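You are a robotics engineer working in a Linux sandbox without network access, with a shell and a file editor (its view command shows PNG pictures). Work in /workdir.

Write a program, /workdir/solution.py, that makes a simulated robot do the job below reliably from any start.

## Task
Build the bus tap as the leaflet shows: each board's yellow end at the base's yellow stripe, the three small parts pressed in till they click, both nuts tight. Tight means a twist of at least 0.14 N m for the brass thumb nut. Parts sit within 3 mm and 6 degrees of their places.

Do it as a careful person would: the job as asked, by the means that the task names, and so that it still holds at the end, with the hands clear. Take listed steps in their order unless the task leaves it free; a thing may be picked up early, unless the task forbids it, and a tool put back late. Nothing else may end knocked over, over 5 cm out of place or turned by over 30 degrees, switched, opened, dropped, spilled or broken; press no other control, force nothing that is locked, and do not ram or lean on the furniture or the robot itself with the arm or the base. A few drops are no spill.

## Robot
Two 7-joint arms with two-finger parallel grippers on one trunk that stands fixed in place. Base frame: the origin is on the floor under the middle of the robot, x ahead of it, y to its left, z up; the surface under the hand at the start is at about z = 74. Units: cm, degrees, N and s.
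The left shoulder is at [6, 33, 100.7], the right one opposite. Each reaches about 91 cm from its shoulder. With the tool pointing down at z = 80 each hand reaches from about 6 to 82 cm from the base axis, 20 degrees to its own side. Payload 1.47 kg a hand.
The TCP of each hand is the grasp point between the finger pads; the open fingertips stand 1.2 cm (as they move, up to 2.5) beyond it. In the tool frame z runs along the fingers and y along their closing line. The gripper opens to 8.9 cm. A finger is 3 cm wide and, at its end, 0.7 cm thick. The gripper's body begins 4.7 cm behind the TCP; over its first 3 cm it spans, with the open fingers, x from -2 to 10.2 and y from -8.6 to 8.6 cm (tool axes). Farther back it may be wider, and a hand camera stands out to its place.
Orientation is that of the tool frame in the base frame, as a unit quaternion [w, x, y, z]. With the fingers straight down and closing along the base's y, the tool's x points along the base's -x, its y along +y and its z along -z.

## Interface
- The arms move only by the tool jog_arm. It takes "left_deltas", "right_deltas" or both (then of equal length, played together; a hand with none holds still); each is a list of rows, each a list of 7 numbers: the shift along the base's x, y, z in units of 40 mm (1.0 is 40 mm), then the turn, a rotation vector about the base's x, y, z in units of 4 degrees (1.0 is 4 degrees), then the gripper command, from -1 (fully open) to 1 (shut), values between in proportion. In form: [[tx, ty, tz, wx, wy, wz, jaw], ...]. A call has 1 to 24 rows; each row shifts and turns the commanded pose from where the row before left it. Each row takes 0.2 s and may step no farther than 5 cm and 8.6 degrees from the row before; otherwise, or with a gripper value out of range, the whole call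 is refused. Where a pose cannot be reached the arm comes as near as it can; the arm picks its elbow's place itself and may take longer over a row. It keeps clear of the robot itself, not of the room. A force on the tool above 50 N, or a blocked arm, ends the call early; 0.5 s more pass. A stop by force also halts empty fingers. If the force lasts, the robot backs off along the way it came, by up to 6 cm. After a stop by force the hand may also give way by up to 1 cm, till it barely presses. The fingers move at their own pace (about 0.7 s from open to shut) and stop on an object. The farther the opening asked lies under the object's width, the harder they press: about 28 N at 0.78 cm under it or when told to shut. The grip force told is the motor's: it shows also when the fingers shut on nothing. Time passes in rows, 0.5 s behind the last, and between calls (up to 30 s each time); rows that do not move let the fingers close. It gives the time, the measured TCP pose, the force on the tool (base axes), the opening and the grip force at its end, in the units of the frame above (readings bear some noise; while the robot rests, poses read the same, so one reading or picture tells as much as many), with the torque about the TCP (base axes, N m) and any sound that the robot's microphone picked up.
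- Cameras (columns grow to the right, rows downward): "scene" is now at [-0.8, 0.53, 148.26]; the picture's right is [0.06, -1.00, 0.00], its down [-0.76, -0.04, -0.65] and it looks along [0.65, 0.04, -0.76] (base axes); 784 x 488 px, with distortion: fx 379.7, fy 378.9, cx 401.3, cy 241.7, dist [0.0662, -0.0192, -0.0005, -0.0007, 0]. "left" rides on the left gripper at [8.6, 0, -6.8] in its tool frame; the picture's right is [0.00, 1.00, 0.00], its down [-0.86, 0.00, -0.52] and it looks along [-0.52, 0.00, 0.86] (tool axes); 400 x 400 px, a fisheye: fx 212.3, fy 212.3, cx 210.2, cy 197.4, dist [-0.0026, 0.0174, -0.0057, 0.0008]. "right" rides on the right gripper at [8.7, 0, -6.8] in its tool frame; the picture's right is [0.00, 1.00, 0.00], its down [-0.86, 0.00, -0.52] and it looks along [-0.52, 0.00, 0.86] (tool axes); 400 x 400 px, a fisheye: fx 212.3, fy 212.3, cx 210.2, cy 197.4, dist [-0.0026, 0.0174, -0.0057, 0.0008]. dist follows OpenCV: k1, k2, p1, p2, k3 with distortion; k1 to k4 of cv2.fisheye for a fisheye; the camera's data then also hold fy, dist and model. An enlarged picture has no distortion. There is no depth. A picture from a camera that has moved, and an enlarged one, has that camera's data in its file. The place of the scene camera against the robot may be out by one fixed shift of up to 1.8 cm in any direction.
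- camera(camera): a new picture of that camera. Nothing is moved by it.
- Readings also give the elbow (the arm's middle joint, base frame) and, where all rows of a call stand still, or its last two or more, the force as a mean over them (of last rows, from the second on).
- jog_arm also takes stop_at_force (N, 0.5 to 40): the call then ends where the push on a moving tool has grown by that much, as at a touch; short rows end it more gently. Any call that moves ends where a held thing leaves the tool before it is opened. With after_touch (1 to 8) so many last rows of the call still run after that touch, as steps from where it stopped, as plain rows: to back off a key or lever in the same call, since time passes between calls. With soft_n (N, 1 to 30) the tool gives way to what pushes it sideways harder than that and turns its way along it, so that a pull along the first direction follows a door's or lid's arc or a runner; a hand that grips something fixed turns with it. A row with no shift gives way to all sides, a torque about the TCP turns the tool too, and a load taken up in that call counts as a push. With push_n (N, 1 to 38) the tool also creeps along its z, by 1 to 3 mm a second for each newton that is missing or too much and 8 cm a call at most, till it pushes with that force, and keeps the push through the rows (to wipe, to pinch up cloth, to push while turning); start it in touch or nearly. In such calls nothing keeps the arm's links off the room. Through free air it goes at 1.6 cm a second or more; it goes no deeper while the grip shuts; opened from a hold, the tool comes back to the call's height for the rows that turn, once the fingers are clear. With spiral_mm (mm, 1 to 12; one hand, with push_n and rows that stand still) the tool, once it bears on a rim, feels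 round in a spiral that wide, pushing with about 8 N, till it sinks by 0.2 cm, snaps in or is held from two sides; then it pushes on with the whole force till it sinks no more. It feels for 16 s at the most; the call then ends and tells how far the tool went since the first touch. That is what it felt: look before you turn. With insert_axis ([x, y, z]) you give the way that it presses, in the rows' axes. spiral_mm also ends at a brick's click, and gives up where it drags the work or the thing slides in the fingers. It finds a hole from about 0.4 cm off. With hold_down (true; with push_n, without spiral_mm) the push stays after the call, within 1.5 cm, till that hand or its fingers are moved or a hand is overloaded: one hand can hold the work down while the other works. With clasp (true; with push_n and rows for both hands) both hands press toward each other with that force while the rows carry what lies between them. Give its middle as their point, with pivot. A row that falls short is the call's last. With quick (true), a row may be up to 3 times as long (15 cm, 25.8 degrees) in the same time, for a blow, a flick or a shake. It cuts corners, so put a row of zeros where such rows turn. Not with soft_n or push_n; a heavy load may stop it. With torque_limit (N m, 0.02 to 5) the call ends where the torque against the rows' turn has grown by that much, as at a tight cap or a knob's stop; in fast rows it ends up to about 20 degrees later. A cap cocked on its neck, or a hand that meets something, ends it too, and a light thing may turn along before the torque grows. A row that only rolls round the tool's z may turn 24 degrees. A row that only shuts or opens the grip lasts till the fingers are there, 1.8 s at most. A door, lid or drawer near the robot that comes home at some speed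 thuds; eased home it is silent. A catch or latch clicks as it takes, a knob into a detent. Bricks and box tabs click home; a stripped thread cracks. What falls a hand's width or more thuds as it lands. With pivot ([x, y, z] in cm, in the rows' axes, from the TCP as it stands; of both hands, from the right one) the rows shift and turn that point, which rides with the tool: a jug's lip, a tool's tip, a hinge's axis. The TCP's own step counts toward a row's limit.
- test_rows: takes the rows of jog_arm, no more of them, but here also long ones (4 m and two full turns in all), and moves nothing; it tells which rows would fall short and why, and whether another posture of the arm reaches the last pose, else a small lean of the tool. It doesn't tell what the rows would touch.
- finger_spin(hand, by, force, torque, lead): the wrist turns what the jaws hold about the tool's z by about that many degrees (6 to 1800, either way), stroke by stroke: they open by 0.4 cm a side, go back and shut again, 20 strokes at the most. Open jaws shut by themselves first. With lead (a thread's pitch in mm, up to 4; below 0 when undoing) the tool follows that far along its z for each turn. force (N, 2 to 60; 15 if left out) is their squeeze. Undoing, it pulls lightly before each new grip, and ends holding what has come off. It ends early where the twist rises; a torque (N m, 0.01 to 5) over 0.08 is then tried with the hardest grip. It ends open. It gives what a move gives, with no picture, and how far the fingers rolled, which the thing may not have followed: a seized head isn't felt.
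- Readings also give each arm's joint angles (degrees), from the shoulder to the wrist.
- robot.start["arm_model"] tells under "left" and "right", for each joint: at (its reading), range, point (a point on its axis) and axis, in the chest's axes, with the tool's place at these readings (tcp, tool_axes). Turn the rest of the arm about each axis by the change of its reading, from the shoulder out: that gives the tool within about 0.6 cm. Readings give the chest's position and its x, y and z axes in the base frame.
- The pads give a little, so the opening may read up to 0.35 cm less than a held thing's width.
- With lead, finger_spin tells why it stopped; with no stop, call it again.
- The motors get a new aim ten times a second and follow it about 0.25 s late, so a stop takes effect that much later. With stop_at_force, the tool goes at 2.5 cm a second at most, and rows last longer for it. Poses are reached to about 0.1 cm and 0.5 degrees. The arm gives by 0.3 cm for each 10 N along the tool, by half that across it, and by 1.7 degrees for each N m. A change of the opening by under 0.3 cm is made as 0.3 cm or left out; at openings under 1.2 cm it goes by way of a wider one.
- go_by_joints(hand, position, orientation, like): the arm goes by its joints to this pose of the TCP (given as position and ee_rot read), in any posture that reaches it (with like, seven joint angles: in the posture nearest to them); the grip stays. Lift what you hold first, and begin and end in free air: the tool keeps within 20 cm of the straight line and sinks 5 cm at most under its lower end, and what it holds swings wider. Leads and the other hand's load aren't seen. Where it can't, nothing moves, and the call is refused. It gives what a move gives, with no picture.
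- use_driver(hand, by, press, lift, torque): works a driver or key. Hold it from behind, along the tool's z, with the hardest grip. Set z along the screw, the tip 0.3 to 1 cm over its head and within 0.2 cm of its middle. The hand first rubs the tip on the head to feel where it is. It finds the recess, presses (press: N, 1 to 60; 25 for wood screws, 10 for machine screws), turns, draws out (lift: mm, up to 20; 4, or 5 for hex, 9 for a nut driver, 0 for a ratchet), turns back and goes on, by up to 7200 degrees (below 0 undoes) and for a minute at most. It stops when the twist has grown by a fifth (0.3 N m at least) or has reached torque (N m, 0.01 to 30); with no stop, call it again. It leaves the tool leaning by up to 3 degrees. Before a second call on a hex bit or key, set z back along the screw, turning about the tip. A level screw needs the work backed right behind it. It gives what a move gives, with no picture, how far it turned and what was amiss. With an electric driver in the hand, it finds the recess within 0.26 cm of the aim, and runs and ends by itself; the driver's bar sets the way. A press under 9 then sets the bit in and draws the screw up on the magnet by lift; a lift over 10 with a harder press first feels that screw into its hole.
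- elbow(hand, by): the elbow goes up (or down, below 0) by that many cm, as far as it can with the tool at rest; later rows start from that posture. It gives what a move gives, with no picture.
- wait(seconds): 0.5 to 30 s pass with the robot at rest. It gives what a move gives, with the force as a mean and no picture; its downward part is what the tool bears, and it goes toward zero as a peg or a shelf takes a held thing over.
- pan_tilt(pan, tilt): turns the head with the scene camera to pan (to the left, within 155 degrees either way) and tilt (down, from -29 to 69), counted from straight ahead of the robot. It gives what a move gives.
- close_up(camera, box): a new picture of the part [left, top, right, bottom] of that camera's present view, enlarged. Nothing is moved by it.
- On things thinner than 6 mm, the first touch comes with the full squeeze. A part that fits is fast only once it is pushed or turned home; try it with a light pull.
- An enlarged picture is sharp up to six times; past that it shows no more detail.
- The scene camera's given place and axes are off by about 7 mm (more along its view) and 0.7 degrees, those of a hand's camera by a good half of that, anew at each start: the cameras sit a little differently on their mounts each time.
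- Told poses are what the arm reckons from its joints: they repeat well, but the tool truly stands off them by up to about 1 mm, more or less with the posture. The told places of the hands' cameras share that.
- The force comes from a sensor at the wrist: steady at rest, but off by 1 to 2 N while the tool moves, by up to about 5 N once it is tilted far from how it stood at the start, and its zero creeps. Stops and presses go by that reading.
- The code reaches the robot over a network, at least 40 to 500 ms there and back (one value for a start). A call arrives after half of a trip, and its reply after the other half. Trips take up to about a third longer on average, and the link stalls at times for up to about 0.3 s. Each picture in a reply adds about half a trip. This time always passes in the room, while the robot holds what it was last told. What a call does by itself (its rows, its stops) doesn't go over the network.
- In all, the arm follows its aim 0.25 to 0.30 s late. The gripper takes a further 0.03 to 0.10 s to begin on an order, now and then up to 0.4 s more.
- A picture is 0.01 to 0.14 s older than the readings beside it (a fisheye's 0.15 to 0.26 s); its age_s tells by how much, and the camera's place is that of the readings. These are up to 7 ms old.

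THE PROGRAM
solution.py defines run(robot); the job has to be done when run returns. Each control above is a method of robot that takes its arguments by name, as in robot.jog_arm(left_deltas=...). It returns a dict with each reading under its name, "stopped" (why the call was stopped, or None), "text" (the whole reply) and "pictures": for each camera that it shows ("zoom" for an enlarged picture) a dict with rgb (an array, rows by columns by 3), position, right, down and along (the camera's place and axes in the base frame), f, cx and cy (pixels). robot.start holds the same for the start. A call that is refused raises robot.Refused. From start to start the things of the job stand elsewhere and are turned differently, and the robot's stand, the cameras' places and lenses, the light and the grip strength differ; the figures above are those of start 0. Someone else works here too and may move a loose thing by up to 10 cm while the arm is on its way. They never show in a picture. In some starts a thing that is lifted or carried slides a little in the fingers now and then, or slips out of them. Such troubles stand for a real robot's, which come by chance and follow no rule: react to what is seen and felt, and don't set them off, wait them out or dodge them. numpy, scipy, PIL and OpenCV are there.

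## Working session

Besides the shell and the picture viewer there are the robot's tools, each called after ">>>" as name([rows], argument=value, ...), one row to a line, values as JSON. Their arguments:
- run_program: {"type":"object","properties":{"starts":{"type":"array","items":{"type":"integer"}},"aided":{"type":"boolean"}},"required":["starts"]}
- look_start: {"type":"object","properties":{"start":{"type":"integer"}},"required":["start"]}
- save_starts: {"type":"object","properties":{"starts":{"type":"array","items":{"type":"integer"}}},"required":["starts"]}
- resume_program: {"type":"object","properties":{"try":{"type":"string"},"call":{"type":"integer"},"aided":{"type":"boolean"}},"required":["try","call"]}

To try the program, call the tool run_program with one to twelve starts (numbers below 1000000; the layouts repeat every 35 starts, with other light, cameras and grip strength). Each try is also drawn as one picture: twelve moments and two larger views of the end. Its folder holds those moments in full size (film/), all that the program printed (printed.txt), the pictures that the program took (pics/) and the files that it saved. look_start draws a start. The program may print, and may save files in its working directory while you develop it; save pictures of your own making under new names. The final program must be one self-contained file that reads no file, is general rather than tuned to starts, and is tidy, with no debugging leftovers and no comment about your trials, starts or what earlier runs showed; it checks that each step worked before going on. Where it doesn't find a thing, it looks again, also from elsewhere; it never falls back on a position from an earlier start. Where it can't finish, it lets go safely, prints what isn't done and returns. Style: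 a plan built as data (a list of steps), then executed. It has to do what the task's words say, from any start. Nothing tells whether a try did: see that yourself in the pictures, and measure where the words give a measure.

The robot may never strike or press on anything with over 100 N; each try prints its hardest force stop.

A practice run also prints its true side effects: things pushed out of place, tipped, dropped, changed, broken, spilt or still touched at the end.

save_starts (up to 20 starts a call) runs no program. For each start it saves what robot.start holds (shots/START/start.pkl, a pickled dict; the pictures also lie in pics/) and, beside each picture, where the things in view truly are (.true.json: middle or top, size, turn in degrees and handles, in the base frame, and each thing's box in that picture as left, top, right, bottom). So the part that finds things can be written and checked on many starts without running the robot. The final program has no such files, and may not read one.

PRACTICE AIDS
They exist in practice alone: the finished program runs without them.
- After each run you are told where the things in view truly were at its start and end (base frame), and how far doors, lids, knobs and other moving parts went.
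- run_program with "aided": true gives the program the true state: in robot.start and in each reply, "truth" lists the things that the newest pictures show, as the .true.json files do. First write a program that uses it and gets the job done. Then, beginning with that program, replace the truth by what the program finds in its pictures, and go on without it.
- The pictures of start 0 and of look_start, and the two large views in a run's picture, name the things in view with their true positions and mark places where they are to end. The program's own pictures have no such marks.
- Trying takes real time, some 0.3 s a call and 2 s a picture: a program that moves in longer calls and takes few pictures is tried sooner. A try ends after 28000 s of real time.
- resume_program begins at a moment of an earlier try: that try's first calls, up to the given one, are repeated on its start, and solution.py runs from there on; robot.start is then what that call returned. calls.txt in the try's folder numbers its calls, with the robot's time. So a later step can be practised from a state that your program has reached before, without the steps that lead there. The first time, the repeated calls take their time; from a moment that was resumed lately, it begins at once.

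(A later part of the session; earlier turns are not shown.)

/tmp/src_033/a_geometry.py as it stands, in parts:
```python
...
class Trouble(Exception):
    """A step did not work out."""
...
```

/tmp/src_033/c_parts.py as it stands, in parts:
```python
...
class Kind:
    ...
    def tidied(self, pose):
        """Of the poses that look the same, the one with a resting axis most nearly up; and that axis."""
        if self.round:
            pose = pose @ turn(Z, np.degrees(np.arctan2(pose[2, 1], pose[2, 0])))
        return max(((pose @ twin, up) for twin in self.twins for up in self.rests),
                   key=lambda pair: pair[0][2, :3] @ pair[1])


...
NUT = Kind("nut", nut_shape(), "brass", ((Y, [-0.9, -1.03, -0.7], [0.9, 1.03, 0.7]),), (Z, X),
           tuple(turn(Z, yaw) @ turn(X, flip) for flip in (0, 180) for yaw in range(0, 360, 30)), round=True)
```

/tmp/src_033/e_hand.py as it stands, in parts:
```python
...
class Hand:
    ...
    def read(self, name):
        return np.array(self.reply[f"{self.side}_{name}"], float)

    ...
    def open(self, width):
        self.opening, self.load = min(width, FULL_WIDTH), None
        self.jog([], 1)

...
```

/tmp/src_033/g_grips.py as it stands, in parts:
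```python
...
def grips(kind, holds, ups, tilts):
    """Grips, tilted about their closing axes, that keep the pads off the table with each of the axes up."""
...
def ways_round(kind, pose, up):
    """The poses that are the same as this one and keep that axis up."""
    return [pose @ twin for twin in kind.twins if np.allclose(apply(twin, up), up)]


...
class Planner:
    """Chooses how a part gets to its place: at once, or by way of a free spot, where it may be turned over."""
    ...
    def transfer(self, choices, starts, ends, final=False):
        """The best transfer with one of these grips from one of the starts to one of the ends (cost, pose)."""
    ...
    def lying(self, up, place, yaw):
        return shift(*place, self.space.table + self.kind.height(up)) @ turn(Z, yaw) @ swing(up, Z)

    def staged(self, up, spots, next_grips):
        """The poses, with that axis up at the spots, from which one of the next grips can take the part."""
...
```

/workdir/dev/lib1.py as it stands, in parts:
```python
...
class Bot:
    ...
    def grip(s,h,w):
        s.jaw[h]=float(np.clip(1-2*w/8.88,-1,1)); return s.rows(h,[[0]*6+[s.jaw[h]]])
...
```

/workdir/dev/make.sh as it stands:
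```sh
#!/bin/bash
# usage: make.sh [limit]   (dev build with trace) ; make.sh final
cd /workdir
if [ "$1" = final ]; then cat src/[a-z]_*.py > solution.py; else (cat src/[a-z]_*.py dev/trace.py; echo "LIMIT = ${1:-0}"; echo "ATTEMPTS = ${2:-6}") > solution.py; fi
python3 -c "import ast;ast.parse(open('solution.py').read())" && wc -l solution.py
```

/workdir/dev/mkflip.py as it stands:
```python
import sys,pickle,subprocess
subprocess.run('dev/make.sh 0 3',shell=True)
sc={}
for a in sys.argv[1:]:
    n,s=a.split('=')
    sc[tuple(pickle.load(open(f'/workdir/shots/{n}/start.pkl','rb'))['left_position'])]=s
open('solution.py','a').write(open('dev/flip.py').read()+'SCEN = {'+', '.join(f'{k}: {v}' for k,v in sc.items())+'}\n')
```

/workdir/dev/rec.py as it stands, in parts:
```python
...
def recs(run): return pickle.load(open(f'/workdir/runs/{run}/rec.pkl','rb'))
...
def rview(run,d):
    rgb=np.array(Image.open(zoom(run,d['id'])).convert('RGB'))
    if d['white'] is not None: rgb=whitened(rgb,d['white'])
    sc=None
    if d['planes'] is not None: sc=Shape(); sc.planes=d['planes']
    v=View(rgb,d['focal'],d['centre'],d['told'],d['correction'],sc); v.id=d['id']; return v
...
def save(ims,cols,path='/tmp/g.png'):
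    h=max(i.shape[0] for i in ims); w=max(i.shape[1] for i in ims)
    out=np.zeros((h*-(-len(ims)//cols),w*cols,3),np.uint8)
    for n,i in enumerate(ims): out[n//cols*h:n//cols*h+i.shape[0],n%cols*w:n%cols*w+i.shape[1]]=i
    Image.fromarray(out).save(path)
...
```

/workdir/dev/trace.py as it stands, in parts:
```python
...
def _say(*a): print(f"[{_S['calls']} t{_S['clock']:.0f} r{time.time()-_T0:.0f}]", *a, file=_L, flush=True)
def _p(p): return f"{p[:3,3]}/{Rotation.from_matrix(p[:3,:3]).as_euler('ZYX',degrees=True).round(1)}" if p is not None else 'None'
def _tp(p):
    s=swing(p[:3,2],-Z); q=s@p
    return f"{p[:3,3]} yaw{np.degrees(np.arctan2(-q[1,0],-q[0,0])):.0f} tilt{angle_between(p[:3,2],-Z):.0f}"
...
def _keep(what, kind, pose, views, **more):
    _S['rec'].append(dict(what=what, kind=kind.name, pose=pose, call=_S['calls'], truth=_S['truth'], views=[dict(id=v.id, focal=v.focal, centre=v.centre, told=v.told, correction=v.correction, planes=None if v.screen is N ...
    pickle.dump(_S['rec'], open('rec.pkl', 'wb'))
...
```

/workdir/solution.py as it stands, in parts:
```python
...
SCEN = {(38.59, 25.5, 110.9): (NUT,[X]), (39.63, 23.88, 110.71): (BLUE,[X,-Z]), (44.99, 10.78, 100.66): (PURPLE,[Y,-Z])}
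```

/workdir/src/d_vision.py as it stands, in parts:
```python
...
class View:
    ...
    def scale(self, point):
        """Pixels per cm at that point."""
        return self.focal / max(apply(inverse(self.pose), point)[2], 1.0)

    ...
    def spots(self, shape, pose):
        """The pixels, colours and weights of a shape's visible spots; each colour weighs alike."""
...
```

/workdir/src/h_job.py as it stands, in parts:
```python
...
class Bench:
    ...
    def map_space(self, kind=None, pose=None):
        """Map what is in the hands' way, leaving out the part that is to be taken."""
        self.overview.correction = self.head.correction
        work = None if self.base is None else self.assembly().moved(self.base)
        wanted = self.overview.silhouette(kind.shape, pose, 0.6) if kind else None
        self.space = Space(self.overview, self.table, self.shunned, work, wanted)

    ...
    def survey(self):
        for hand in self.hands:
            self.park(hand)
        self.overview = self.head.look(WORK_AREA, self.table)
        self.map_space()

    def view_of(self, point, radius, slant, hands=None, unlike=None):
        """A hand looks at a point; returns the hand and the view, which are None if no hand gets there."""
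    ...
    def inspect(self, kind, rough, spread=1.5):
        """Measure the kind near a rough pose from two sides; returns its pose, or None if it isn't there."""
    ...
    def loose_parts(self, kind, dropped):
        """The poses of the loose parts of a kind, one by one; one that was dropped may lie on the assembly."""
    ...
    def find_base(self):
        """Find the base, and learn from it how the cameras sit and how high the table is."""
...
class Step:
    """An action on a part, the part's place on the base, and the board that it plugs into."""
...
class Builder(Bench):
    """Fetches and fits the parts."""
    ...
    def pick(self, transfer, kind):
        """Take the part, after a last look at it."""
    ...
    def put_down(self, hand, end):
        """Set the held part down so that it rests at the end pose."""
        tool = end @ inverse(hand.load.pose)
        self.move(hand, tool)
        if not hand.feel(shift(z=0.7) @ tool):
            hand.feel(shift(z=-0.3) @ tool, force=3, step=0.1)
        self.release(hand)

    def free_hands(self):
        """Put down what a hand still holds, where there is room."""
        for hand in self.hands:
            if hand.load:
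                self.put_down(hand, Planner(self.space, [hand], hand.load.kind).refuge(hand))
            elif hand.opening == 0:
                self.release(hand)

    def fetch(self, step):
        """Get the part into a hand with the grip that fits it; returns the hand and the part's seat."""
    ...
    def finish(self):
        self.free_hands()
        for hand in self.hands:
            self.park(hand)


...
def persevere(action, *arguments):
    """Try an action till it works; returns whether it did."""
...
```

```bash
cd /workdir; for s in 27 28 29; do echo == $s; sed -n '22,$p' runs/034_start$s/log.txt | grep -v '^ \|^Trace' | cut -c1-250; tail -4 runs/034_start$s/calls.txt | cut -c1-200; done
```

```text
== 27
[34 t64 r129]       28 [-0.01 -0.03  0.04] [ 0.    0.05 -0.04] [0.98 0.98]
[34 t64 r129]       31 [ 0.03  0.11 -0.02] [-0.   -0.02 -0.04] [0.96 1.  ]
[34 t64 r129]       34 [-0.01 -0.13  0.21] [-0.03  0.02  0.  ] [0.91 1.  ]
[34 t64 r129]   calibration [-0.37 -0.29  0.3 ] [-0.12 -0.07  0.84] [51.09  6.59 75.2 ]/[-170.3    0.1   -0. ]   TRUE d[0.12 0.11 0.05] yaw-170.0 tilt0
[34 t64 r129]       9 [0.03 0.14 0.12] [-0.02  0.01  0.08] [0.87 1.  ]
[34 t64 r129]       12 [-0.02 -0.06 -0.03] [0.06 0.08 0.01] [0.98 1.  ]
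[34 t64 r129]       15 [ 0.18  0.15 -0.04] [ 0.03 -0.06  0.07] [0.96 1.  ]
[34 t64 r129]       18 [-0.2  -0.33 -0.04] [-0.09 -0.01 -0.03] [0.96 0.99]
[34 t64 r129] table 74.1
[40 t75 r153]   recognise nut [40] scene 0.88 [0.91 0.82]  [62.26 13.43 74.81]/[-123.9   -0.    -0. ]   TRUE d[0.04 0.07 0.09] yaw138.0 tilt0
[43 t81 r162]   recognise nut [43]  0.72 [0.6 1. ]  [62.2  13.38 74.89]/[146.  -0.   0.]   TRUE d[0.1  0.12 0.01] yaw138.0 tilt0
[46 t86 r174]   recognise nut [43, 46]  0.73 [0.56 0.96]  [62.19 13.34 75.01]/[166.2  -0.1  -0. ]   TRUE d[ 0.11  0.16 -0.11] yaw138.0 tilt0
[46 t86 r175] TIP nut [1. 0. 0.] 3.100470402995204
[51 t98 r195]    merit pick 51 0.70 [0.68 0.75] [62.2  13.25 75.01]/[66.9  0.   0.1]   TRUE d[ 0.1   0.25 -0.11] yaw138.0 tilt0
[55 t105 r209]   picked 2.01 offset [-0.03  0.   -0.04] [ 39.  58. -51.  82.  72.  90.  41.]
[57 t110 r225]      jog_arm left {} [38.96, 21.72, 87.3] F [0.4, 0.5, -0.6] T [0.01, 0.05, 0.06] w 0.0 stopped in row 20 (left hand): the held thing left the tool; the commanded pose is now the thud 
[57 t110 r225] !! follow the nut slipped out of the fingers clock: 110.3; left_position: [38.96, 21.72, 87.3]; left_ee_rot: [-0.295, 0.64, 0.644, 0.297]; left_contact_force: [0.4, 0.5, -0.6]; left_wrist_torque: [0.01, 0.05, 0.06]; left_width: 0.0; le
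[57 t110 r225] Traceback (most recent call last):
<run_path>.Trouble: the nut slipped out of the fingers

[57 t110 r225] end
54 103.8 s jog_arm
55 105.4 s jog_arm
56 105.7 s test_rows
57 110.3 s jog_arm
== 28
[32 t66 r133]       26 [-0.18  0.13 -0.03] [ 0.02  0.   -0.05] [0.98 0.98]
[32 t66 r133]       29 [ 0.11  0.09 -0.01] [0. 0. 0.] [0.97 0.98]
[32 t66 r133]       32 [-0.24 -0.12 -0.08] [0.   0.01 0.06] [0.93 0.98]
[32 t66 r133]   calibration [-0.19 -0.18 -0.11] [-0.26  0.29  0.03] [59.79  5.02 75.11]/[-90.2   0.2  -0.1]   TRUE d[ 0.   -0.11  0.14] yaw-90.0 tilt0
[32 t66 r133]       8 [ 0.37  0.03 -0.21] [-0.02  0.    0.  ] [0.82 1.  ]
[32 t66 r133]       11 [-0.08 -0.03 -0.04] [ 0.07 -0.    0.  ] [0.97 1.  ]
[32 t66 r133]       14 [-0.01 -0.33  0.1 ] [-0.04 -0.02  0.07] [0.95 0.95]
[32 t66 r133]       17 [-0.13  0.31  0.12] [ 0.    0.02 -0.01] [0.96 1.  ]
[32 t66 r133] table 74.0
[38 t77 r156]   recognise blue module [38] scene 1.03 [0.95 0.9 ] 0.52 [48.5   5.07 74.57]/[172.3   0.2  -0.1]   TRUE d[-0.3  -0.07  0.44] yaw172.0 tilt0
[41 t82 r166]   recognise blue module [41]  1.08 [1.   0.92] 0.53 [48.22  5.08 74.86]/[172.   -0.   -0.1]   TRUE d[-0.02 -0.08  0.15] yaw172.0 tilt0
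[44 t88 r179]   recognise blue module [41, 44]  0.96 [0.7  0.89] 0.94 [48.21  5.07 74.94]/[172.4   0.2  -0.1]   TRUE d[-0.01 -0.07  0.07] yaw172.0 tilt0
[44 t88 r180] TIP blue module [1. 0. 0.] 2.156412590371678
[53 t112 r222]    merit pick 53 0.78 [0.57 0.9 ] [48.13  5.07 74.94]/[172.5   0.3  -0.1]   TRUE d[ 0.07 -0.07  0.07] yaw172.0 tilt0
[60 t123 r244]   picked 2.0 offset [-0.04  0.    0.02] [ 61.  29.  -4. 121. -90.  47. 143.]
[62 t127 r253]      jog_arm right {} [44.54, -2.36, 88.32] F [-0.1, 0.0, -0.2] T [0.0, -0.03, 0.0] w 0.0 stopped in row 14 (right hand): the held thing left the tool; the commanded pose is now th thud 
[62 t127 r253] !! follow the blue module slipped out of the fingers clock: 127.2; left_position: [34.02, 47.99, 104.01]; left_ee_rot: [0.0, -0.259, 0.966, 0.002]; left_contact_force: [-0.3, 0.4, 0.3]; left_wrist_torque: [-0.05, -0.04, 0.0]; left_widt
[62 t127 r253] Traceback (most recent call last):
<run_path>.Trouble: the blue module slipped out of the fingers

[62 t127 r253] end
59 121.7 s jog_arm
60 123.3 s jog_arm
61 123.6 s test_rows
62 127.2 s jog_arm
== 29
[35 t60 r113]       29 [0.16 0.16 0.01] [-0.   -0.02 -0.01] [0.97 0.98]
[35 t60 r113]       32 [-0.15  0.   -0.09] [0.   0.01 0.02] [0.89 1.  ]
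[35 t60 r113]       35 [ 0.26 -0.06  0.09] [-0.   -0.01 -0.04] [0.96 0.98]
[35 t60 r113]   calibration [ 0.12  0.02 -0.65] [-0.15 -0.27  0.16] [62.94 -3.69 75.18]/[85.1  0.1 -0.1]   TRUE d[ 0.07 -0.02  0.07] yaw85.0 tilt0
[35 t60 r113]       10 [-0.21 -0.01  0.12] [ 0.   -0.   -0.02] [0.88 1.  ]
[35 t60 r113]       13 [ 0.18  0.02 -0.03] [ 0.   -0.01 -0.06] [0.98 1.  ]
[35 t60 r113]       16 [-0.16 -0.15  0.01] [ 0.02 -0.    0.03] [0.97 1.  ]
[35 t60 r113]       19 [ 0.18  0.14 -0.1 ] [-0.02  0.02  0.04] [0.89 1.  ]
[35 t60 r113] table 74.08
[40 t73 r137]   recognise purple plug [40] scene 0.89 [0.95 0.73]  [53.96 -8.81 74.67]/[-97.   -0.2  89.8]   TRUE d[-0.27  0.11  0.13] yaw-97.0 tilt90
[43 t77 r145]   recognise purple plug [43]  0.81 [0.73 1.  ]  [53.65 -8.78 74.61]/[-96.6  -0.2  90. ]   TRUE d[0.04 0.08 0.19] yaw-97.0 tilt90
[47 t86 r161]   recognise purple plug [43, 47]  0.78 [0.61 1.  ]  [53.62 -8.7  74.84]/[ 83.2   0.7 -90. ]   TRUE d[ 0.07  0.   -0.04] yaw-97.0 tilt90
[47 t86 r161] !!! pick Traceback (most recent call last):
AttributeError: 'NoneType' object has no attribute 'hand'

[47 t86 r161] Traceback (most recent call last):
AttributeError: 'NoneType' object has no attribute 'hand'

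[47 t86 r161] end
44 77.9 s test_rows
45 83.4 s jog_arm
46 86.0 s jog_arm
47 86.2 s close_up
```

```bash
cd /workdir; cat > dev/flip.py <<'EOF'

def _tip(b, kind, goal_up):
    b.free_hands(); b.survey(); _say('===== tip')
    pose = next(b.loose_parts(kind, False))
    for _ in range(5):
        b.map_space(kind, pose)
        P = Planner(b.space, b.hands, kind)
        pose, up = kind.tidied(pose)
        if up @ goal_up > 0.5: return _S.update(pose=pose)
        next_up = goal_up if abs(up @ goal_up) < 0.5 else X
        choices = grips(kind, kind.holds, [up, next_up], (-60,-55,-35,-30,30,35,55,60))
        ends = [(c, P.lying(next_up, place, yaw)) for c, place in P.spots(3) for yaw in range(0,360,45)]
        t = P.transfer(choices, ways_round(kind,pose,up), ends)
        if not t:
            t = P.transfer(grips(kind, kind.holds, [up], (0,)), ways_round(kind,pose,up), P.staged(up, P.spots(2), choices))
        _say('TIP', kind.name, up, next_up, t.cost, t.grip.cost, t.grip.width, _tp(t.start @ t.grip.pose), _tp(t.end @ t.grip.pose))
        b.pick(t, kind); b.put_down(t.hand, t.end)
        pose = b.inspect(kind, t.end)
        _say('TIPPED', _p(t.end), _p(pose))
        if kind is NUT:
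            for sl in (5, 50):
                h, v = b.view_of(t.end[:3, 3], 2.5, sl); _say('PICTURE', v.id); _keep('extra', kind, t.end, [v])
        if pose is None: raise Trouble('not at rest')
def _run(robot):
    b = Builder(robot); b.find_base()
    kind, up = SCEN[tuple(robot.start['left_position'])]
    print('tipped', persevere(_tip, b, kind, up))
    step = Step(Builder.stack, kind, (1.5, 0, 4.5))
    def again():
        b.free_hands(); b.survey(); _say('===== fetch'); b.fetch(step)
    if kind is not NUT: print('fetched', persevere(again))
    b.finish()
EOF
python3 dev/mkflip.py "27=(NUT,X)" "28=(BLUE,-Z)" "29=(PURPLE,-Z)"
```

```text
2044 solution.py
```

>>> run_program(starts=[27,28,29], aided=true)

```text
start 27: the program ran to its end; ended at 312 s after 149 calls; force stops 0; side effects: none; picture: runs/035_start27/film.png
truly, at the start (base frame, cm): bus tap base middle [51.2, 6.7, 78.2], turned -170.0 degrees; black interface board middle [55.1, 31.7, 76.1], turned -6.0 degrees; green driver board middle [56.0, 40.5, 76.1], turned -6.0 degrees; brown perfboard middle [55.6, 24.1, 76.3], turned 178.0 degrees; white spacer bar middle [38.4, -0.6, 75.2], turned 81.0 degrees; white spacer bar middle [70.1, -21.7, 75.4], turned 72.0 degrees; white spacer bar middle [79.6, -14.0, 75.4], turned 75.0 degrees; white spacer bar middle [43.7, -11.2, 75.2], turned -156.0 degrees; blue transceiver module middle [58.3, -12.7, 75.2], turned -169.0 degrees; red isolator module middle [64.7, 28.3, 75.2], turned 122.0 degrees; purple resistor plug middle [51.8, 16.1, 74.8], turned 5.0 degrees; brass thumb nut middle [63.7, 5.8, 74.9], turned 157.0 degrees; brass thumb nut middle [62.3, 13.5, 74.9], turned 138.0 degrees; teal battery cell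 middle [53.3, -28.5, 78.1], turned -90.0 degrees; teal battery cell middle [57.3, -28.5, 78.1], turned -90.0 degrees; module stand middle [64.8, -7.6, 74.8], turned -90.0 degrees
truly, at the end (base frame, cm): bus tap base middle [51.2, 6.7, 78.2], turned -170.0 degrees; black interface board middle [55.1, 31.7, 76.1], turned -6.0 degrees; green driver board middle [56.0, 40.5, 76.1], turned -6.0 degrees; brown perfboard middle [55.6, 24.1, 76.3], turned 178.0 degrees; white spacer bar middle [38.4, -0.6, 75.2], turned 81.0 degrees; white spacer bar middle [70.1, -21.7, 75.4], turned 72.0 degrees; white spacer bar middle [79.6, -14.0, 75.4], turned 75.0 degrees; white spacer bar middle [43.7, -11.2, 75.2], turned -156.0 degrees; blue transceiver module middle [58.3, -12.7, 75.2], turned -169.0 degrees; red isolator module middle [64.7, 28.3, 75.2], turned 122.0 degrees; purple resistor plug middle [51.8, 16.1, 74.8], turned 5.0 degrees; brass thumb nut middle [38.8, 36.1, 75.0], turned -138.0 degrees; brass thumb nut middle [36.2, 20.9, 75.0], turned -46.0 degrees; teal battery cell middle [51.3, -33.3, 78.1], turned -90.0 degrees; new gear middle [52.2, 57.1, 74.8], turned -90.0 degrees; teal battery cell middle [55.3, -33.3, 78.1], turned -90.0 degrees
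solution.py:1933: UserWarning: Gimbal lock detected. Setting third angle to zero since it is not possible to uniquely determine all angles.
  action(*arguments)
Trouble: not at rest.
Trouble: the fingers did not get hold of the nut.
tipped True
calls 149 clock 311.9 real 582

start 28: the program ran to its end; ended at 448 s after 216 calls; force stops 0; side effects: none; picture: runs/035_start28/film.png
truly, at the start (base frame, cm): bus tap base middle [59.8, 4.9, 78.2], turned -90.0 degrees; black interface board middle [60.6, 28.5, 76.1], turned -4.0 degrees; green driver board middle [61.2, 37.3, 76.1], turned -4.0 degrees; brown perfboard middle [57.1, 19.2, 76.3], turned -36.0 degrees; white spacer bar middle [64.7, -18.8, 75.4], turned 6.0 degrees; white spacer bar middle [54.7, -17.3, 75.4], turned 44.0 degrees; white spacer bar middle [62.9, -7.4, 75.4], turned 160.0 degrees; white spacer bar middle [50.2, -21.8, 75.4], turned -90.0 degrees; blue transceiver module middle [48.2, 5.0, 75.0], turned 172.0 degrees; red isolator module middle [73.4, 11.5, 75.2], turned -144.0 degrees; purple resistor plug middle [74.9, -19.2, 74.8], turned -40.0 degrees; brass thumb nut middle [67.8, 11.7, 74.9], turned 38.0 degrees; brass thumb nut middle [72.0, 6.0, 74.9], turned 0.0 degrees; board rest middle [60.9, 28.5, 74.9], turned -94.0 degrees; teal battery cell middle [58.3, -33.5, 78.1], turned -90.0 degrees; teal battery cell middle [62.3, -33.5, 78.1], turned -90.0 degrees
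truly, at the end (base frame, cm): bus tap base middle [59.8, 4.9, 78.2], turned -90.0 degrees; black interface board middle [60.6, 28.5, 76.1], turned -4.0 degrees; green driver board middle [61.2, 37.3, 76.1], turned -4.0 degrees; brown perfboard middle [57.1, 19.2, 76.3], turned -36.0 degrees; white spacer bar middle [64.7, -18.8, 75.4], turned 6.0 degrees; white spacer bar middle [54.7, -17.3, 75.4], turned 44.0 degrees; white spacer bar middle [62.9, -7.4, 75.4], turned 160.0 degrees; white spacer bar middle [50.2, -21.8, 75.4], turned -90.0 degrees; blue transceiver module middle [42.0, 29.9, 75.0], turned -135.0 degrees; red isolator module middle [73.4, 11.5, 75.2], turned -144.0 degrees; purple resistor plug middle [74.9, -19.2, 74.8], turned -40.0 degrees; brass thumb nut middle [67.8, 11.7, 74.9], turned 38.0 degrees; brass thumb nut middle [72.0, 6.0, 74.9], turned 0.0 degrees; teal battery cell middle [56.3, -38.3, 78.1], turned -90.0 degrees; new gear middle [57.2, 52.1, 74.8], turned -90.0 degrees; teal battery cell middle [60.3, -38.3, 78.1], turned -90.0 degrees
solution.py:1933: UserWarning: Gimbal lock detected. Setting third angle to zero since it is not possible to uniquely determine all angles.
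  action(*arguments)
Trouble: the blue module slipped out of the fingers.
Trouble: the blue module is no longer where it was.
tipped True
fetched True
calls 216 clock 448.0 real 807

start 29: the program ran to its end; ended at 354 s after 181 calls; force stops 0; side effects: none; picture: runs/035_start29/film.png
truly, at the start (base frame, cm): bus tap base middle [63.0, -3.7, 78.2], turned 85.0 degrees; black interface board middle [68.2, 18.3, 76.1], turned 12.0 degrees; green driver board middle [66.3, 26.9, 76.1], turned 12.0 degrees; brown perfboard middle [51.0, 12.0, 74.9], turned -88.0 degrees; white spacer bar middle [47.2, -0.6, 75.2], turned 178.0 degrees; white spacer bar middle [55.5, -31.2, 75.4], turned 17.0 degrees; white spacer bar middle [41.5, -15.2, 75.2], turned -66.0 degrees; white spacer bar middle [59.6, -20.9, 75.4], turned -48.0 degrees; blue transceiver module middle [77.5, -31.6, 75.2], turned 34.0 degrees; red isolator module middle [44.5, -33.3, 75.0], turned -29.0 degrees; purple resistor plug middle [53.7, -8.7, 74.8], turned -97.0 degrees; brass thumb nut middle [71.1, 2.7, 74.9], turned -67.0 degrees; brass thumb nut middle [74.8, -7.1, 74.9], turned -116.0 degrees; board rest middle [68.5, 18.4, 74.9], turned -78.0 degrees; teal battery cell middle [58.3, -43.5, 78.1], turned -90.0 degrees; teal battery cell middle [56.3, -48.3, 78.1], turned -90.0 degrees
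truly, at the end (base frame, cm): bus tap base middle [63.0, -3.7, 78.2], turned 85.0 degrees; black interface board middle [68.2, 18.3, 76.1], turned 12.0 degrees; green driver board middle [66.3, 26.9, 76.1], turned 12.0 degrees; brown perfboard middle [51.0, 12.0, 74.9], turned -88.0 degrees; white spacer bar middle [47.2, -0.6, 75.2], turned 178.0 degrees; white spacer bar middle [55.5, -31.2, 75.4], turned 17.0 degrees; white spacer bar middle [41.5, -15.2, 75.2], turned -66.0 degrees; white spacer bar middle [59.6, -20.9, 75.4], turned -48.0 degrees; blue transceiver module middle [77.5, -31.6, 75.2], turned 34.0 degrees; red isolator module middle [44.5, -33.3, 75.0], turned -29.0 degrees; purple resistor plug middle [48.1, 27.0, 75.0], turned -135.0 degrees; brass thumb nut middle [71.1, 2.7, 74.9], turned -67.0 degrees; brass thumb nut middle [74.8, -7.1, 74.9], turned -116.0 degrees; teal battery cell middle [56.3, -48.3, 78.1], turned -90.0 degrees; red knurled nut middle [63.2, 57.1, 85.9], turned -90.0 degrees; stripped gear middle [60.1, 57.1, 81.2], turned -90.0 degrees
Trouble: 'NoneType' object has no attribute 'cost'.
Trouble: 'NoneType' object has no attribute 'cost'.
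Trouble: 'NoneType' object has no attribute 'cost'.
tipped False
Trouble: the fingers did not get hold of the purple plug.
fetched True
calls 181 clock 354.1 real 652
```

```bash
cd /workdir; for s in 27 28 29; do echo == $s; sed -n '/table/,$p' runs/035_start$s/log.txt | grep -v '^ \|^Trace\|jog_arm\|scene' | cut -c1-190; done
```

```text
== 27
[34 t65 r115] table 74.16
[39 t77 r135] ===== tip
[43 t82 r146]   recognise nut [43]  0.80 [0.72 1.  ]  [62.31 13.47 75.03]/[46.5 -9.3 -0. ]   TRUE d[-0.01  0.03 -0.13] yaw138.0 tilt0
[47 t92 r163]   recognise nut [43, 47]  0.75 [0.53 0.96]  [62.18 13.36 75.06]/[156.5  -0.1   0.1]   TRUE d[ 0.12  0.14 -0.16] yaw138.0 tilt0
[47 t92 r164] TIP nut [0. 0. 1.] [1. 0. 0.] 3.19437153918768 1.8160254037844386 2.06 [63.01 15.19 76.91] yaw66 tilt60 [37.31 22.31 77.19] yaw-135 tilt30
[53 t110 r191]    merit pick 53 0.71 [0.61 0.93] [62.14 13.38 75.06]/[64.7  0.1  0.1]   TRUE d[ 0.16  0.12 -0.16] yaw138.0 tilt0
[60 t121 r211]   picked 2.01 offset [0.01 0.   0.01] [  10.   61.  -20.   68.   66.   97. -139.]
[70 t146 r273]   recognise nut [70]  0.66 [0.7 0.8]  [36.16 20.69 74.63]/[ 41.5 -89.7   1.6]   TRUE d[0.04 0.21 0.37] yaw-46.0 tilt90
[73 t151 r283]   recognise nut [70, 73]  0.61 [0.48 0.89]  [36.17 20.76 74.97]/[-153.4  -90.  -165. ]   TRUE d[0.03 0.14 0.03] yaw-46.0 tilt90
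[73 t151 r283] TIPPED [36.   21.   75.19]/[-135.  -90.    0.] None
[76 t156 r293] PICTURE 76
[79 t161 r302] PICTURE 79
[83 t168 r316] ===== tip
[87 t174 r329]   recognise nut [87]  0.82 [0.75 1.  ]  [63.61  5.7  75.03]/[80.2 -9.6 -0. ]   TRUE d[ 0.09  0.1  -0.13] yaw157.0 tilt0
[91 t183 r346]   recognise nut [87, 91]  0.77 [0.69 0.95]  [63.59  5.58 75.08]/[28.7  0.  -0.2]   TRUE d[ 0.11  0.22 -0.18] yaw157.0 tilt0
[91 t183 r347] TIP nut [0. 0. 1.] [1. 0. 0.] 3.1925379525555044 1.8543810123510078 2.06 [63.1   3.79 77.13] yaw-105 tilt55 [ 37.44 -25.44  77.06] yaw135 tilt35
[100 t209 r394]    merit pick 100 0.77 [0.68 0.97] [63.73  5.52 75.08]/[-105.2   -0.2    0.1]   TRUE d[-0.03  0.28 -0.18] yaw157.0 tilt0
[106 t219 r410] !! pick the fingers did not get hold of the nut
[110 t228 r425] ===== tip
[114 t234 r438]   recognise nut [114]  0.82 [0.75 1.  ]  [64.13  6.5  75.09]/[80.7 -9.6  0. ]   TRUE d[ 0.17  0.   -0.19] yaw152.0 tilt0
[118 t244 r455]   recognise nut [114, 118]  0.77 [0.68 0.95]  [64.1   6.37 75.17]/[48.5  0.1  0.1]   TRUE d[ 0.2   0.13 -0.27] yaw152.0 tilt0
[118 t244 r456] TIP nut [0. 0. 1.] [1. 0. 0.] 3.155616552372435 1.8160254037844386 2.06 [64.76  8.27 77.02] yaw71 tilt60 [40.31 34.69 77.19] yaw135 tilt30
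[124 t262 r485]    merit pick 124 0.73 [0.64 0.93] [64.11  6.35 75.17]/[70.4  0.1  0.1]   TRUE d[ 0.19  0.15 -0.27] yaw152.0 tilt0
[128 t269 r496]   picked 2.01 offset [-0.    0.    0.02] [  14.   60.  -16.   68.   70.   89. -132.]
[137 t291 r547]   recognise nut [137]  0.67 [0.67 0.69]  [38.72 36.09 75.23]/[ -52.7  -90.  -175.1]   TRUE d[ 0.08  0.01 -0.23] yaw-138.0 tilt90
[140 t295 r555]   recognise nut [137, 140]  0.65 [0.54 0.8 ]  [38.78 36.11 75.14]/[130.8 -89.8   1.8]   TRUE d[ 0.02 -0.01 -0.14] yaw-138.0 tilt90
[140 t295 r555] TIPPED [39.   36.   75.19]/[135. -90.   0.] [38.78 36.11 75.14]/[130.8 -89.8   1.8]
[143 t300 r563] PICTURE 143
[146 t305 r571] PICTURE 146
[149 t312 r582] end
== 28
[32 t66 r113] table 74.03
[37 t76 r131] ===== tip
[41 t82 r144]   recognise blue module [41]  1.08 [1.   0.92] 0.53 [48.23  5.06 74.85]/[172.   -0.1  -0.1]   TRUE d[-0.03 -0.06  0.16] yaw172.0 tilt0
[45 t92 r160]   recognise blue module [41, 45]  0.96 [0.72 0.83] 1.02 [48.22  5.03 74.95]/[171.9  -0.1  -0.1]   TRUE d[-0.02 -0.03  0.06] yaw172.0 tilt0
[45 t92 r162] TIP blue module [0. 0. 1.] [1. 0. 0.] 2.0581240243667973 0.15669693988670308 2.0 [46.7   5.24 76.74] yaw172 tilt55 [43.27 -7.27 76.93] yaw135 tilt35
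[54 t120 r203]    merit pick 54 0.82 [0.65 0.87] [48.08  5.06 74.95]/[172.5  -0.1  -0.1]   TRUE d[ 0.12 -0.06  0.06] yaw172.0 tilt0
[58 t126 r215]   picked 2.0 offset [-0.1   0.   -0.07] [ 60.  29.  -4. 121. -90.  46. 142.]
[67 t147 r261]   recognise blue module [67]  0.92 [0.89 1.  ] 0.00 [41.95 -5.84 75.3 ]/[-105.2  -89.5 -119.5]   TRUE d[ 0.05 -0.17  0.1 ] yaw135.0 tilt90
[70 t152 r271]   recognise blue module [67, 70]  0.85 [0.71 0.97] 0.00 [41.95 -5.85 75.36]/[-123.8  -89.4 -100.2]   TRUE d[ 0.06 -0.16  0.04] yaw135.0 tilt90
[70 t152 r271] TIPPED [42.  -6.  75.4]/[135. -90.   0.] [41.95 -5.85 75.36]/[-123.8  -89.4 -100.2]
[70 t152 r272] TIP blue module [1. 0. 0.] [-0. -0. -1.] 2.378642936826281 0.5354101615137754 2.0 [40.8  -4.76 76.92] yaw-44 tilt30 [42.   -7.45 76.58] yaw90 tilt60
[75 t164 r292]    merit pick 75 0.65 [0.55 0.87] [41.85 -5.77 75.36]/[-121.1  -89.4 -102. ]   TRUE d[ 0.16 -0.24  0.04] yaw135.0 tilt90
[80 t172 r306]   picked 1.97 offset [0.08 0.   0.04] [ 33.  17.  18. 130. -51.  48. -47.]
[82 t174 r309] !! follow the blue module slipped out of the fingers clock: 173.5; left_position: [34.01, 47.98, 103.97]; left_ee_rot: [0.0, -0.259, 0.966, -0.003]; left_contact_force: [-0.5,
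[88 t184 r328] ===== tip
[92 t189 r340]   recognise blue module [92]  0.87 [0.82 1.  ] 0.00 [40.36 -7.81 74.85]/[-135.8    0.   -89.7]   TRUE d[ 0.05 -0.1   0.15] yaw-136.0 tilt90
[95 t195 r352]   recognise blue module [92, 95]  0.84 [0.63 0.92] 0.53 [40.35 -7.78 74.98]/[-135.9   -0.1  -89.9]   TRUE d[ 0.06 -0.13  0.02] yaw-136.0 tilt90
[95 t195 r353] TIP blue module [-0. -1. -0.] [-0. -0. -1.] 3.4794856229349334 1.930069036854204 2.8 [39.15 -6.53 76.89] yaw-46 tilt35 [40.64 -4.64 76.72] yaw135 tilt55
[101 t209 r379]    merit pick 101 0.48 [0.34 0.8 ] [40.17 -7.57 74.98]/[-138.6   -0.1  -89.9]   TRUE d[ 0.23 -0.34  0.02] yaw-136.0 tilt90
[101 t209 r379] !! pick the blue module is no longer where it was
[104 t215 r390] ===== tip
[108 t220 r402]   recognise blue module [108]  0.88 [0.83 1.  ] 0.00 [40.37 -7.82 74.85]/[-135.8    0.   -89.8]   TRUE d[ 0.04 -0.09  0.15] yaw-136.0 tilt90
[111 t226 r413]   recognise blue module [108, 111]  0.83 [0.59 0.9 ] 0.53 [40.37 -7.77 74.99]/[-136.    0.  -90.]   TRUE d[ 0.04 -0.14  0.01] yaw-136.0 tilt90
[111 t226 r413] TIP blue module [-0. -1. -0.] [-0. -0. -1.] 3.5782305829132253 1.9422020468466874 2.8 [38.95 -6.3  76.67] yaw134 tilt55 [43.19 -7.19 77.04] yaw135 tilt35
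[116 t238 r431]    merit pick 116 0.67 [0.56 0.93] [40.28 -7.74 74.99]/[-135.7    0.   -90. ]   TRUE d[ 0.13 -0.17  0.01] yaw-136.0 tilt90
[122 t247 r447]   picked 2.81 offset [0.04 0.   0.04] [ 71.  25.  -9. 126. -54.  65. 149.]
[131 t267 r490]   recognise blue module [131]  0.94 [0.91 0.99] 0.00 [41.88 -5.86 74.89]/[-134.6   -0.2  179.5]   TRUE d[ 0.12 -0.14  0.1 ] yaw-135.0 tilt180
[134 t273 r499]   recognise blue module [131, 134]  0.80 [0.65 0.92] 0.00 [41.89 -5.87 74.98]/[-134.7   -0.   179.6]   TRUE d[ 0.11 -0.13  0.01] yaw-135.0 tilt180
[134 t273 r499] TIPPED [42. -6. 75.]/[-135.   -0. -180.] [41.89 -5.87 74.98]/[-134.7   -0.   179.6]
[137 t278 r509] ===== fetch
[141 t284 r518]   recognise blue module [141]  0.95 [0.93 1.  ] 0.00 [41.91 -5.93 74.86]/[-134.8   -0.2 -179.6]   TRUE d[ 0.09 -0.07  0.13] yaw-135.0 tilt180
[144 t289 r529]   recognise blue module [141, 144]  0.82 [0.65 0.93] 0.00 [41.91 -5.9  74.95]/[-134.8    0.2 -179.8]   TRUE d[ 0.09 -0.1   0.04] yaw-135.0 tilt180
[144 t289 r530]   plan left stage cost 2.26 w2.0 o3.2 gc0.73 [40.82 -6.98 76.76] yaw-135 tilt55 -> [42.   28.18 76.93] yaw90 tilt35 0.7s
[153 t314 r566]    merit pick 153 0.74 [0.69 0.84] [42.02 -5.8  74.95]/[-135.6    0.2 -179.8]   TRUE d[-0.02 -0.2   0.04] yaw-135.0 tilt180
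[159 t324 r581]   picked 2.0 offset [ 0.02  0.   -0.03] [ 61.  43.   9.  96. -56.  81. 144.]
[169 t347 r631]   recognise blue module [169]  0.89 [0.84 1.  ] 0.00 [42.06 29.94 75.31]/[ 54.3  89.8 -34.5]   TRUE d[ 0.04 -0.03  0.09] yaw-90.0 tilt90
[172 t354 r641]   recognise blue module [169, 172]  0.78 [0.62 0.95] 0.00 [42.02 29.93 75.36]/[  14.9  -89.4 -104.7]   TRUE d[ 0.08 -0.02  0.04] yaw-90.0 tilt90
[172 t354 r642]   plan left stage cost 1.08 w2.0 o3.2 gc0.07 [42.03 31.52 76.9 ] yaw-90 tilt30 -> [42.02 28.38 76.61] yaw-90 tilt60 0.5s
[177 t365 r659]    merit pick 177 0.86 [0.73 0.82] [42.03 29.86 75.36]/[  12.4  -89.4 -104.2]   TRUE d[0.07 0.05 0.04] yaw-90.0 tilt90
[182 t373 r671]   picked 2.0 offset [-0.01  0.    0.05] [ -7.   6.  -4. 144.  43.  46.  43.]
[191 t394 r714]   recognise blue module [191]  0.96 [0.84 0.89] 0.53 [42.01 29.99 74.84]/[-90.6   0.   -0.8]   TRUE d[ 0.09 -0.19  0.17] yaw-90.0 tilt0
[194 t400 r723]   recognise blue module [191, 194]  0.82 [0.55 0.87] 0.92 [42.05 29.95 75.05]/[-91.    0.7  -0.5]   TRUE d[ 0.05 -0.15 -0.04] yaw-90.0 tilt0
[194 t400 r723]   plan left FINAL cost 0.83 w2.0 o3.2 gc0.05 [42.07 29.92 77.45] yaw-91 tilt1 -> [59.79  3.48 82.03] yaw-90 tilt0 0.0s
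[199 t408 r736]    merit pick 199 0.63 [0.41 0.81] [42.03 29.98 75.05]/[-89.5   0.7  -0.5]   TRUE d[ 0.07 -0.18 -0.04] yaw-90.0 tilt0
[206 t419 r754]   picked 2.0 offset [-0.01  0.   -0.  ] [-14.  -2.  19. 151.  -1.  31.  96.]
[216 t448 r807] end
== 29
[35 t60 r106] table 74.15
[39 t72 r126] ===== tip
[43 t77 r137]   recognise purple plug [43]  0.89 [0.84 1.  ]  [53.67 -8.77 74.72]/[-96.6  -0.2  90. ]   TRUE d[0.02 0.07 0.08] yaw-97.0 tilt90
[47 t86 r154]   recognise purple plug [43, 47]  0.84 [0.68 1.  ]  [53.65 -8.7  74.92]/[ 83.2   0.7 -90.3]   TRUE d[ 0.04 -0.   -0.12] yaw-97.0 tilt90
[51 t97 r176] ===== tip
[55 t102 r185]   recognise purple plug [55]  0.86 [0.8 1. ]  [53.16 -8.72 74.91]/[83.  11.5  7.2]   TRUE d[ 0.55  0.02 -0.1 ] yaw-97.0 tilt90
[59 t111 r202]   recognise purple plug [55, 59]  0.82 [0.61 1.  ]  [53.65 -8.69 74.9 ]/[-96.8  -0.5  90.1]   TRUE d[ 0.04 -0.01 -0.1 ] yaw-97.0 tilt90
[63 t122 r223] ===== tip
[67 t127 r234]   recognise purple plug [67]  0.87 [0.86 1.  ]  [53.16 -8.66 74.74]/[83.2  4.6  7.4]   TRUE d[ 0.54 -0.04  0.07] yaw-97.0 tilt90
[71 t136 r250]   recognise purple plug [67, 71]  0.83 [0.7 1. ]  [53.64 -8.69 74.92]/[-96.8  -0.5  90.1]   TRUE d[ 0.05 -0.01 -0.12] yaw-97.0 tilt90
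[75 t147 r270] ===== fetch
[79 t152 r281]   recognise purple plug [79]  0.85 [0.85 1.  ]  [53.17 -8.69 74.71]/[83.4  4.4  7. ]   TRUE d[ 0.53 -0.01  0.1 ] yaw-97.0 tilt90
[83 t161 r298]   recognise purple plug [79, 83]  0.80 [0.55 1.  ]  [53.62 -8.71 74.93]/[-97.   -0.5  90.2]   TRUE d[ 0.07  0.01 -0.13] yaw-97.0 tilt90
[83 t161 r300]   plan right stage cost 3.39 w2.0 o3.2 gc0.05 [53.27 -8.65 76.98] yaw173 tilt0 -> [36.   20.65 76.82] yaw-90 tilt0 2.4s
[88 t173 r319]    merit pick 88 0.65 [0.52 0.97] [53.62 -8.76 74.93]/[-97.   -0.5  90.1]   TRUE d[ 0.07  0.06 -0.13] yaw-97.0 tilt90
[96 t184 r337] !! pick the fingers did not get hold of the purple plug
[100 t191 r351] ===== fetch
[104 t197 r363]   recognise purple plug [104]  0.90 [0.86 1.  ]  [53.4   0.36 74.74]/[ 84.6   0.2 -89.8]   TRUE d[-0.01 -0.16  0.06] yaw-95.0 tilt90
[107 t202 r377]   recognise purple plug [104, 107]  0.79 [0.64 0.99]  [53.38  0.31 74.92]/[-95.2   0.1  90.1]   TRUE d[ 0.01 -0.11 -0.12] yaw-95.0 tilt90
[107 t202 r381]   plan right stage cost 3.49 w2.0 o3.2 gc0.05 [53.03  0.34 76.97] yaw175 tilt0 -> [36.   20.65 76.82] yaw-90 tilt0 3.8s
[115 t223 r416]    merit pick 115 0.66 [0.53 0.98] [53.34  0.14 74.92]/[-95.5   0.1  90.1]   TRUE d[ 0.05  0.07 -0.12] yaw-95.0 tilt90
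[122 t233 r433]   picked 2.01 offset [ 0.04  0.   -0.04] [ 40.  32.  -6. 103.   4.  45.  38.]
[133 t256 r481]   recognise purple plug [133]  0.82 [0.74 1.  ]  [36.09 21.32 74.37]/[ 0.1  0.1 90. ]   TRUE d[-0.09 -0.13  0.23] yaw0.0 tilt90
[136 t261 r490]   recognise purple plug [133, 136]  0.79 [0.62 0.97]  [36.   21.27 74.76]/[-179.9    0.3  -90.1]   TRUE d[-0.   -0.08 -0.16] yaw0.0 tilt90
[136 t261 r491]   plan left stage cost 2.28 w2.0 o3.2 gc0.57 [35.99 19.34 76.71] yaw-90 tilt60 -> [37.38 19.89 77.07] yaw135 tilt30 0.8s
[142 t276 r513]    merit pick 142 0.70 [0.6  0.94] [36.   21.19 74.76]/[179.6   0.3 -90. ]   TRUE d[ 0.    0.   -0.16] yaw0.0 tilt90
[149 t286 r528]   picked 2.01 offset [0.05 0.   0.06] [ 32.  30.  18. 122. -42.  88. 167.]
[159 t312 r581]   recognise purple plug [159]  0.98 [0.97 1.  ]  [35.95 21.47 74.98]/[45.   0.1 -0.5]   TRUE d[-0.05 -0.07  0.03] yaw-135.0 tilt0
[162 t317 r590]   recognise purple plug [159, 162]  0.93 [0.77 0.99]  [35.92 21.44 75.08]/[45.2  0.3 -0.4]   TRUE d[-0.02 -0.04 -0.07] yaw-135.0 tilt0
[162 t317 r590]   plan left FINAL cost 1.29 w1.3 o2.5 gc0.05 [35.91 21.46 77.48] yaw-135 tilt0 -> [63.02 -2.23 82.14] yaw-95 tilt0 0.2s
[167 t326 r604]    merit pick 167 0.77 [0.68 0.99] [35.9  21.42 75.08]/[45.   0.2 -0.4]   TRUE d[ 0.   -0.02 -0.07] yaw-135.0 tilt0
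[172 t333 r615]   picked 1.29 offset [ 0.02  0.   -0.04] [ 25.  -9.  -4. 159.  -1.  30.  67.]
[181 t354 r652] end
```

```bash
cd /workdir; cat > /tmp/v.py <<'EOF'
exec(open('/workdir/dev/rec.py').read())
ims=[]
run='035_start27'
for r in recs(run):
  if r['what']=='extra':
    v=rview(run,r['views'][0]); ims.append(v.rgb); print(v.id, v.scale(r['pose'][:3,3]))
save(ims,3)
EOF
python3 /tmp/v.py
```

```text
76 60.02437977864308
79 58.62627400786965
143 53.94730412172097
146 58.60172737355983
```

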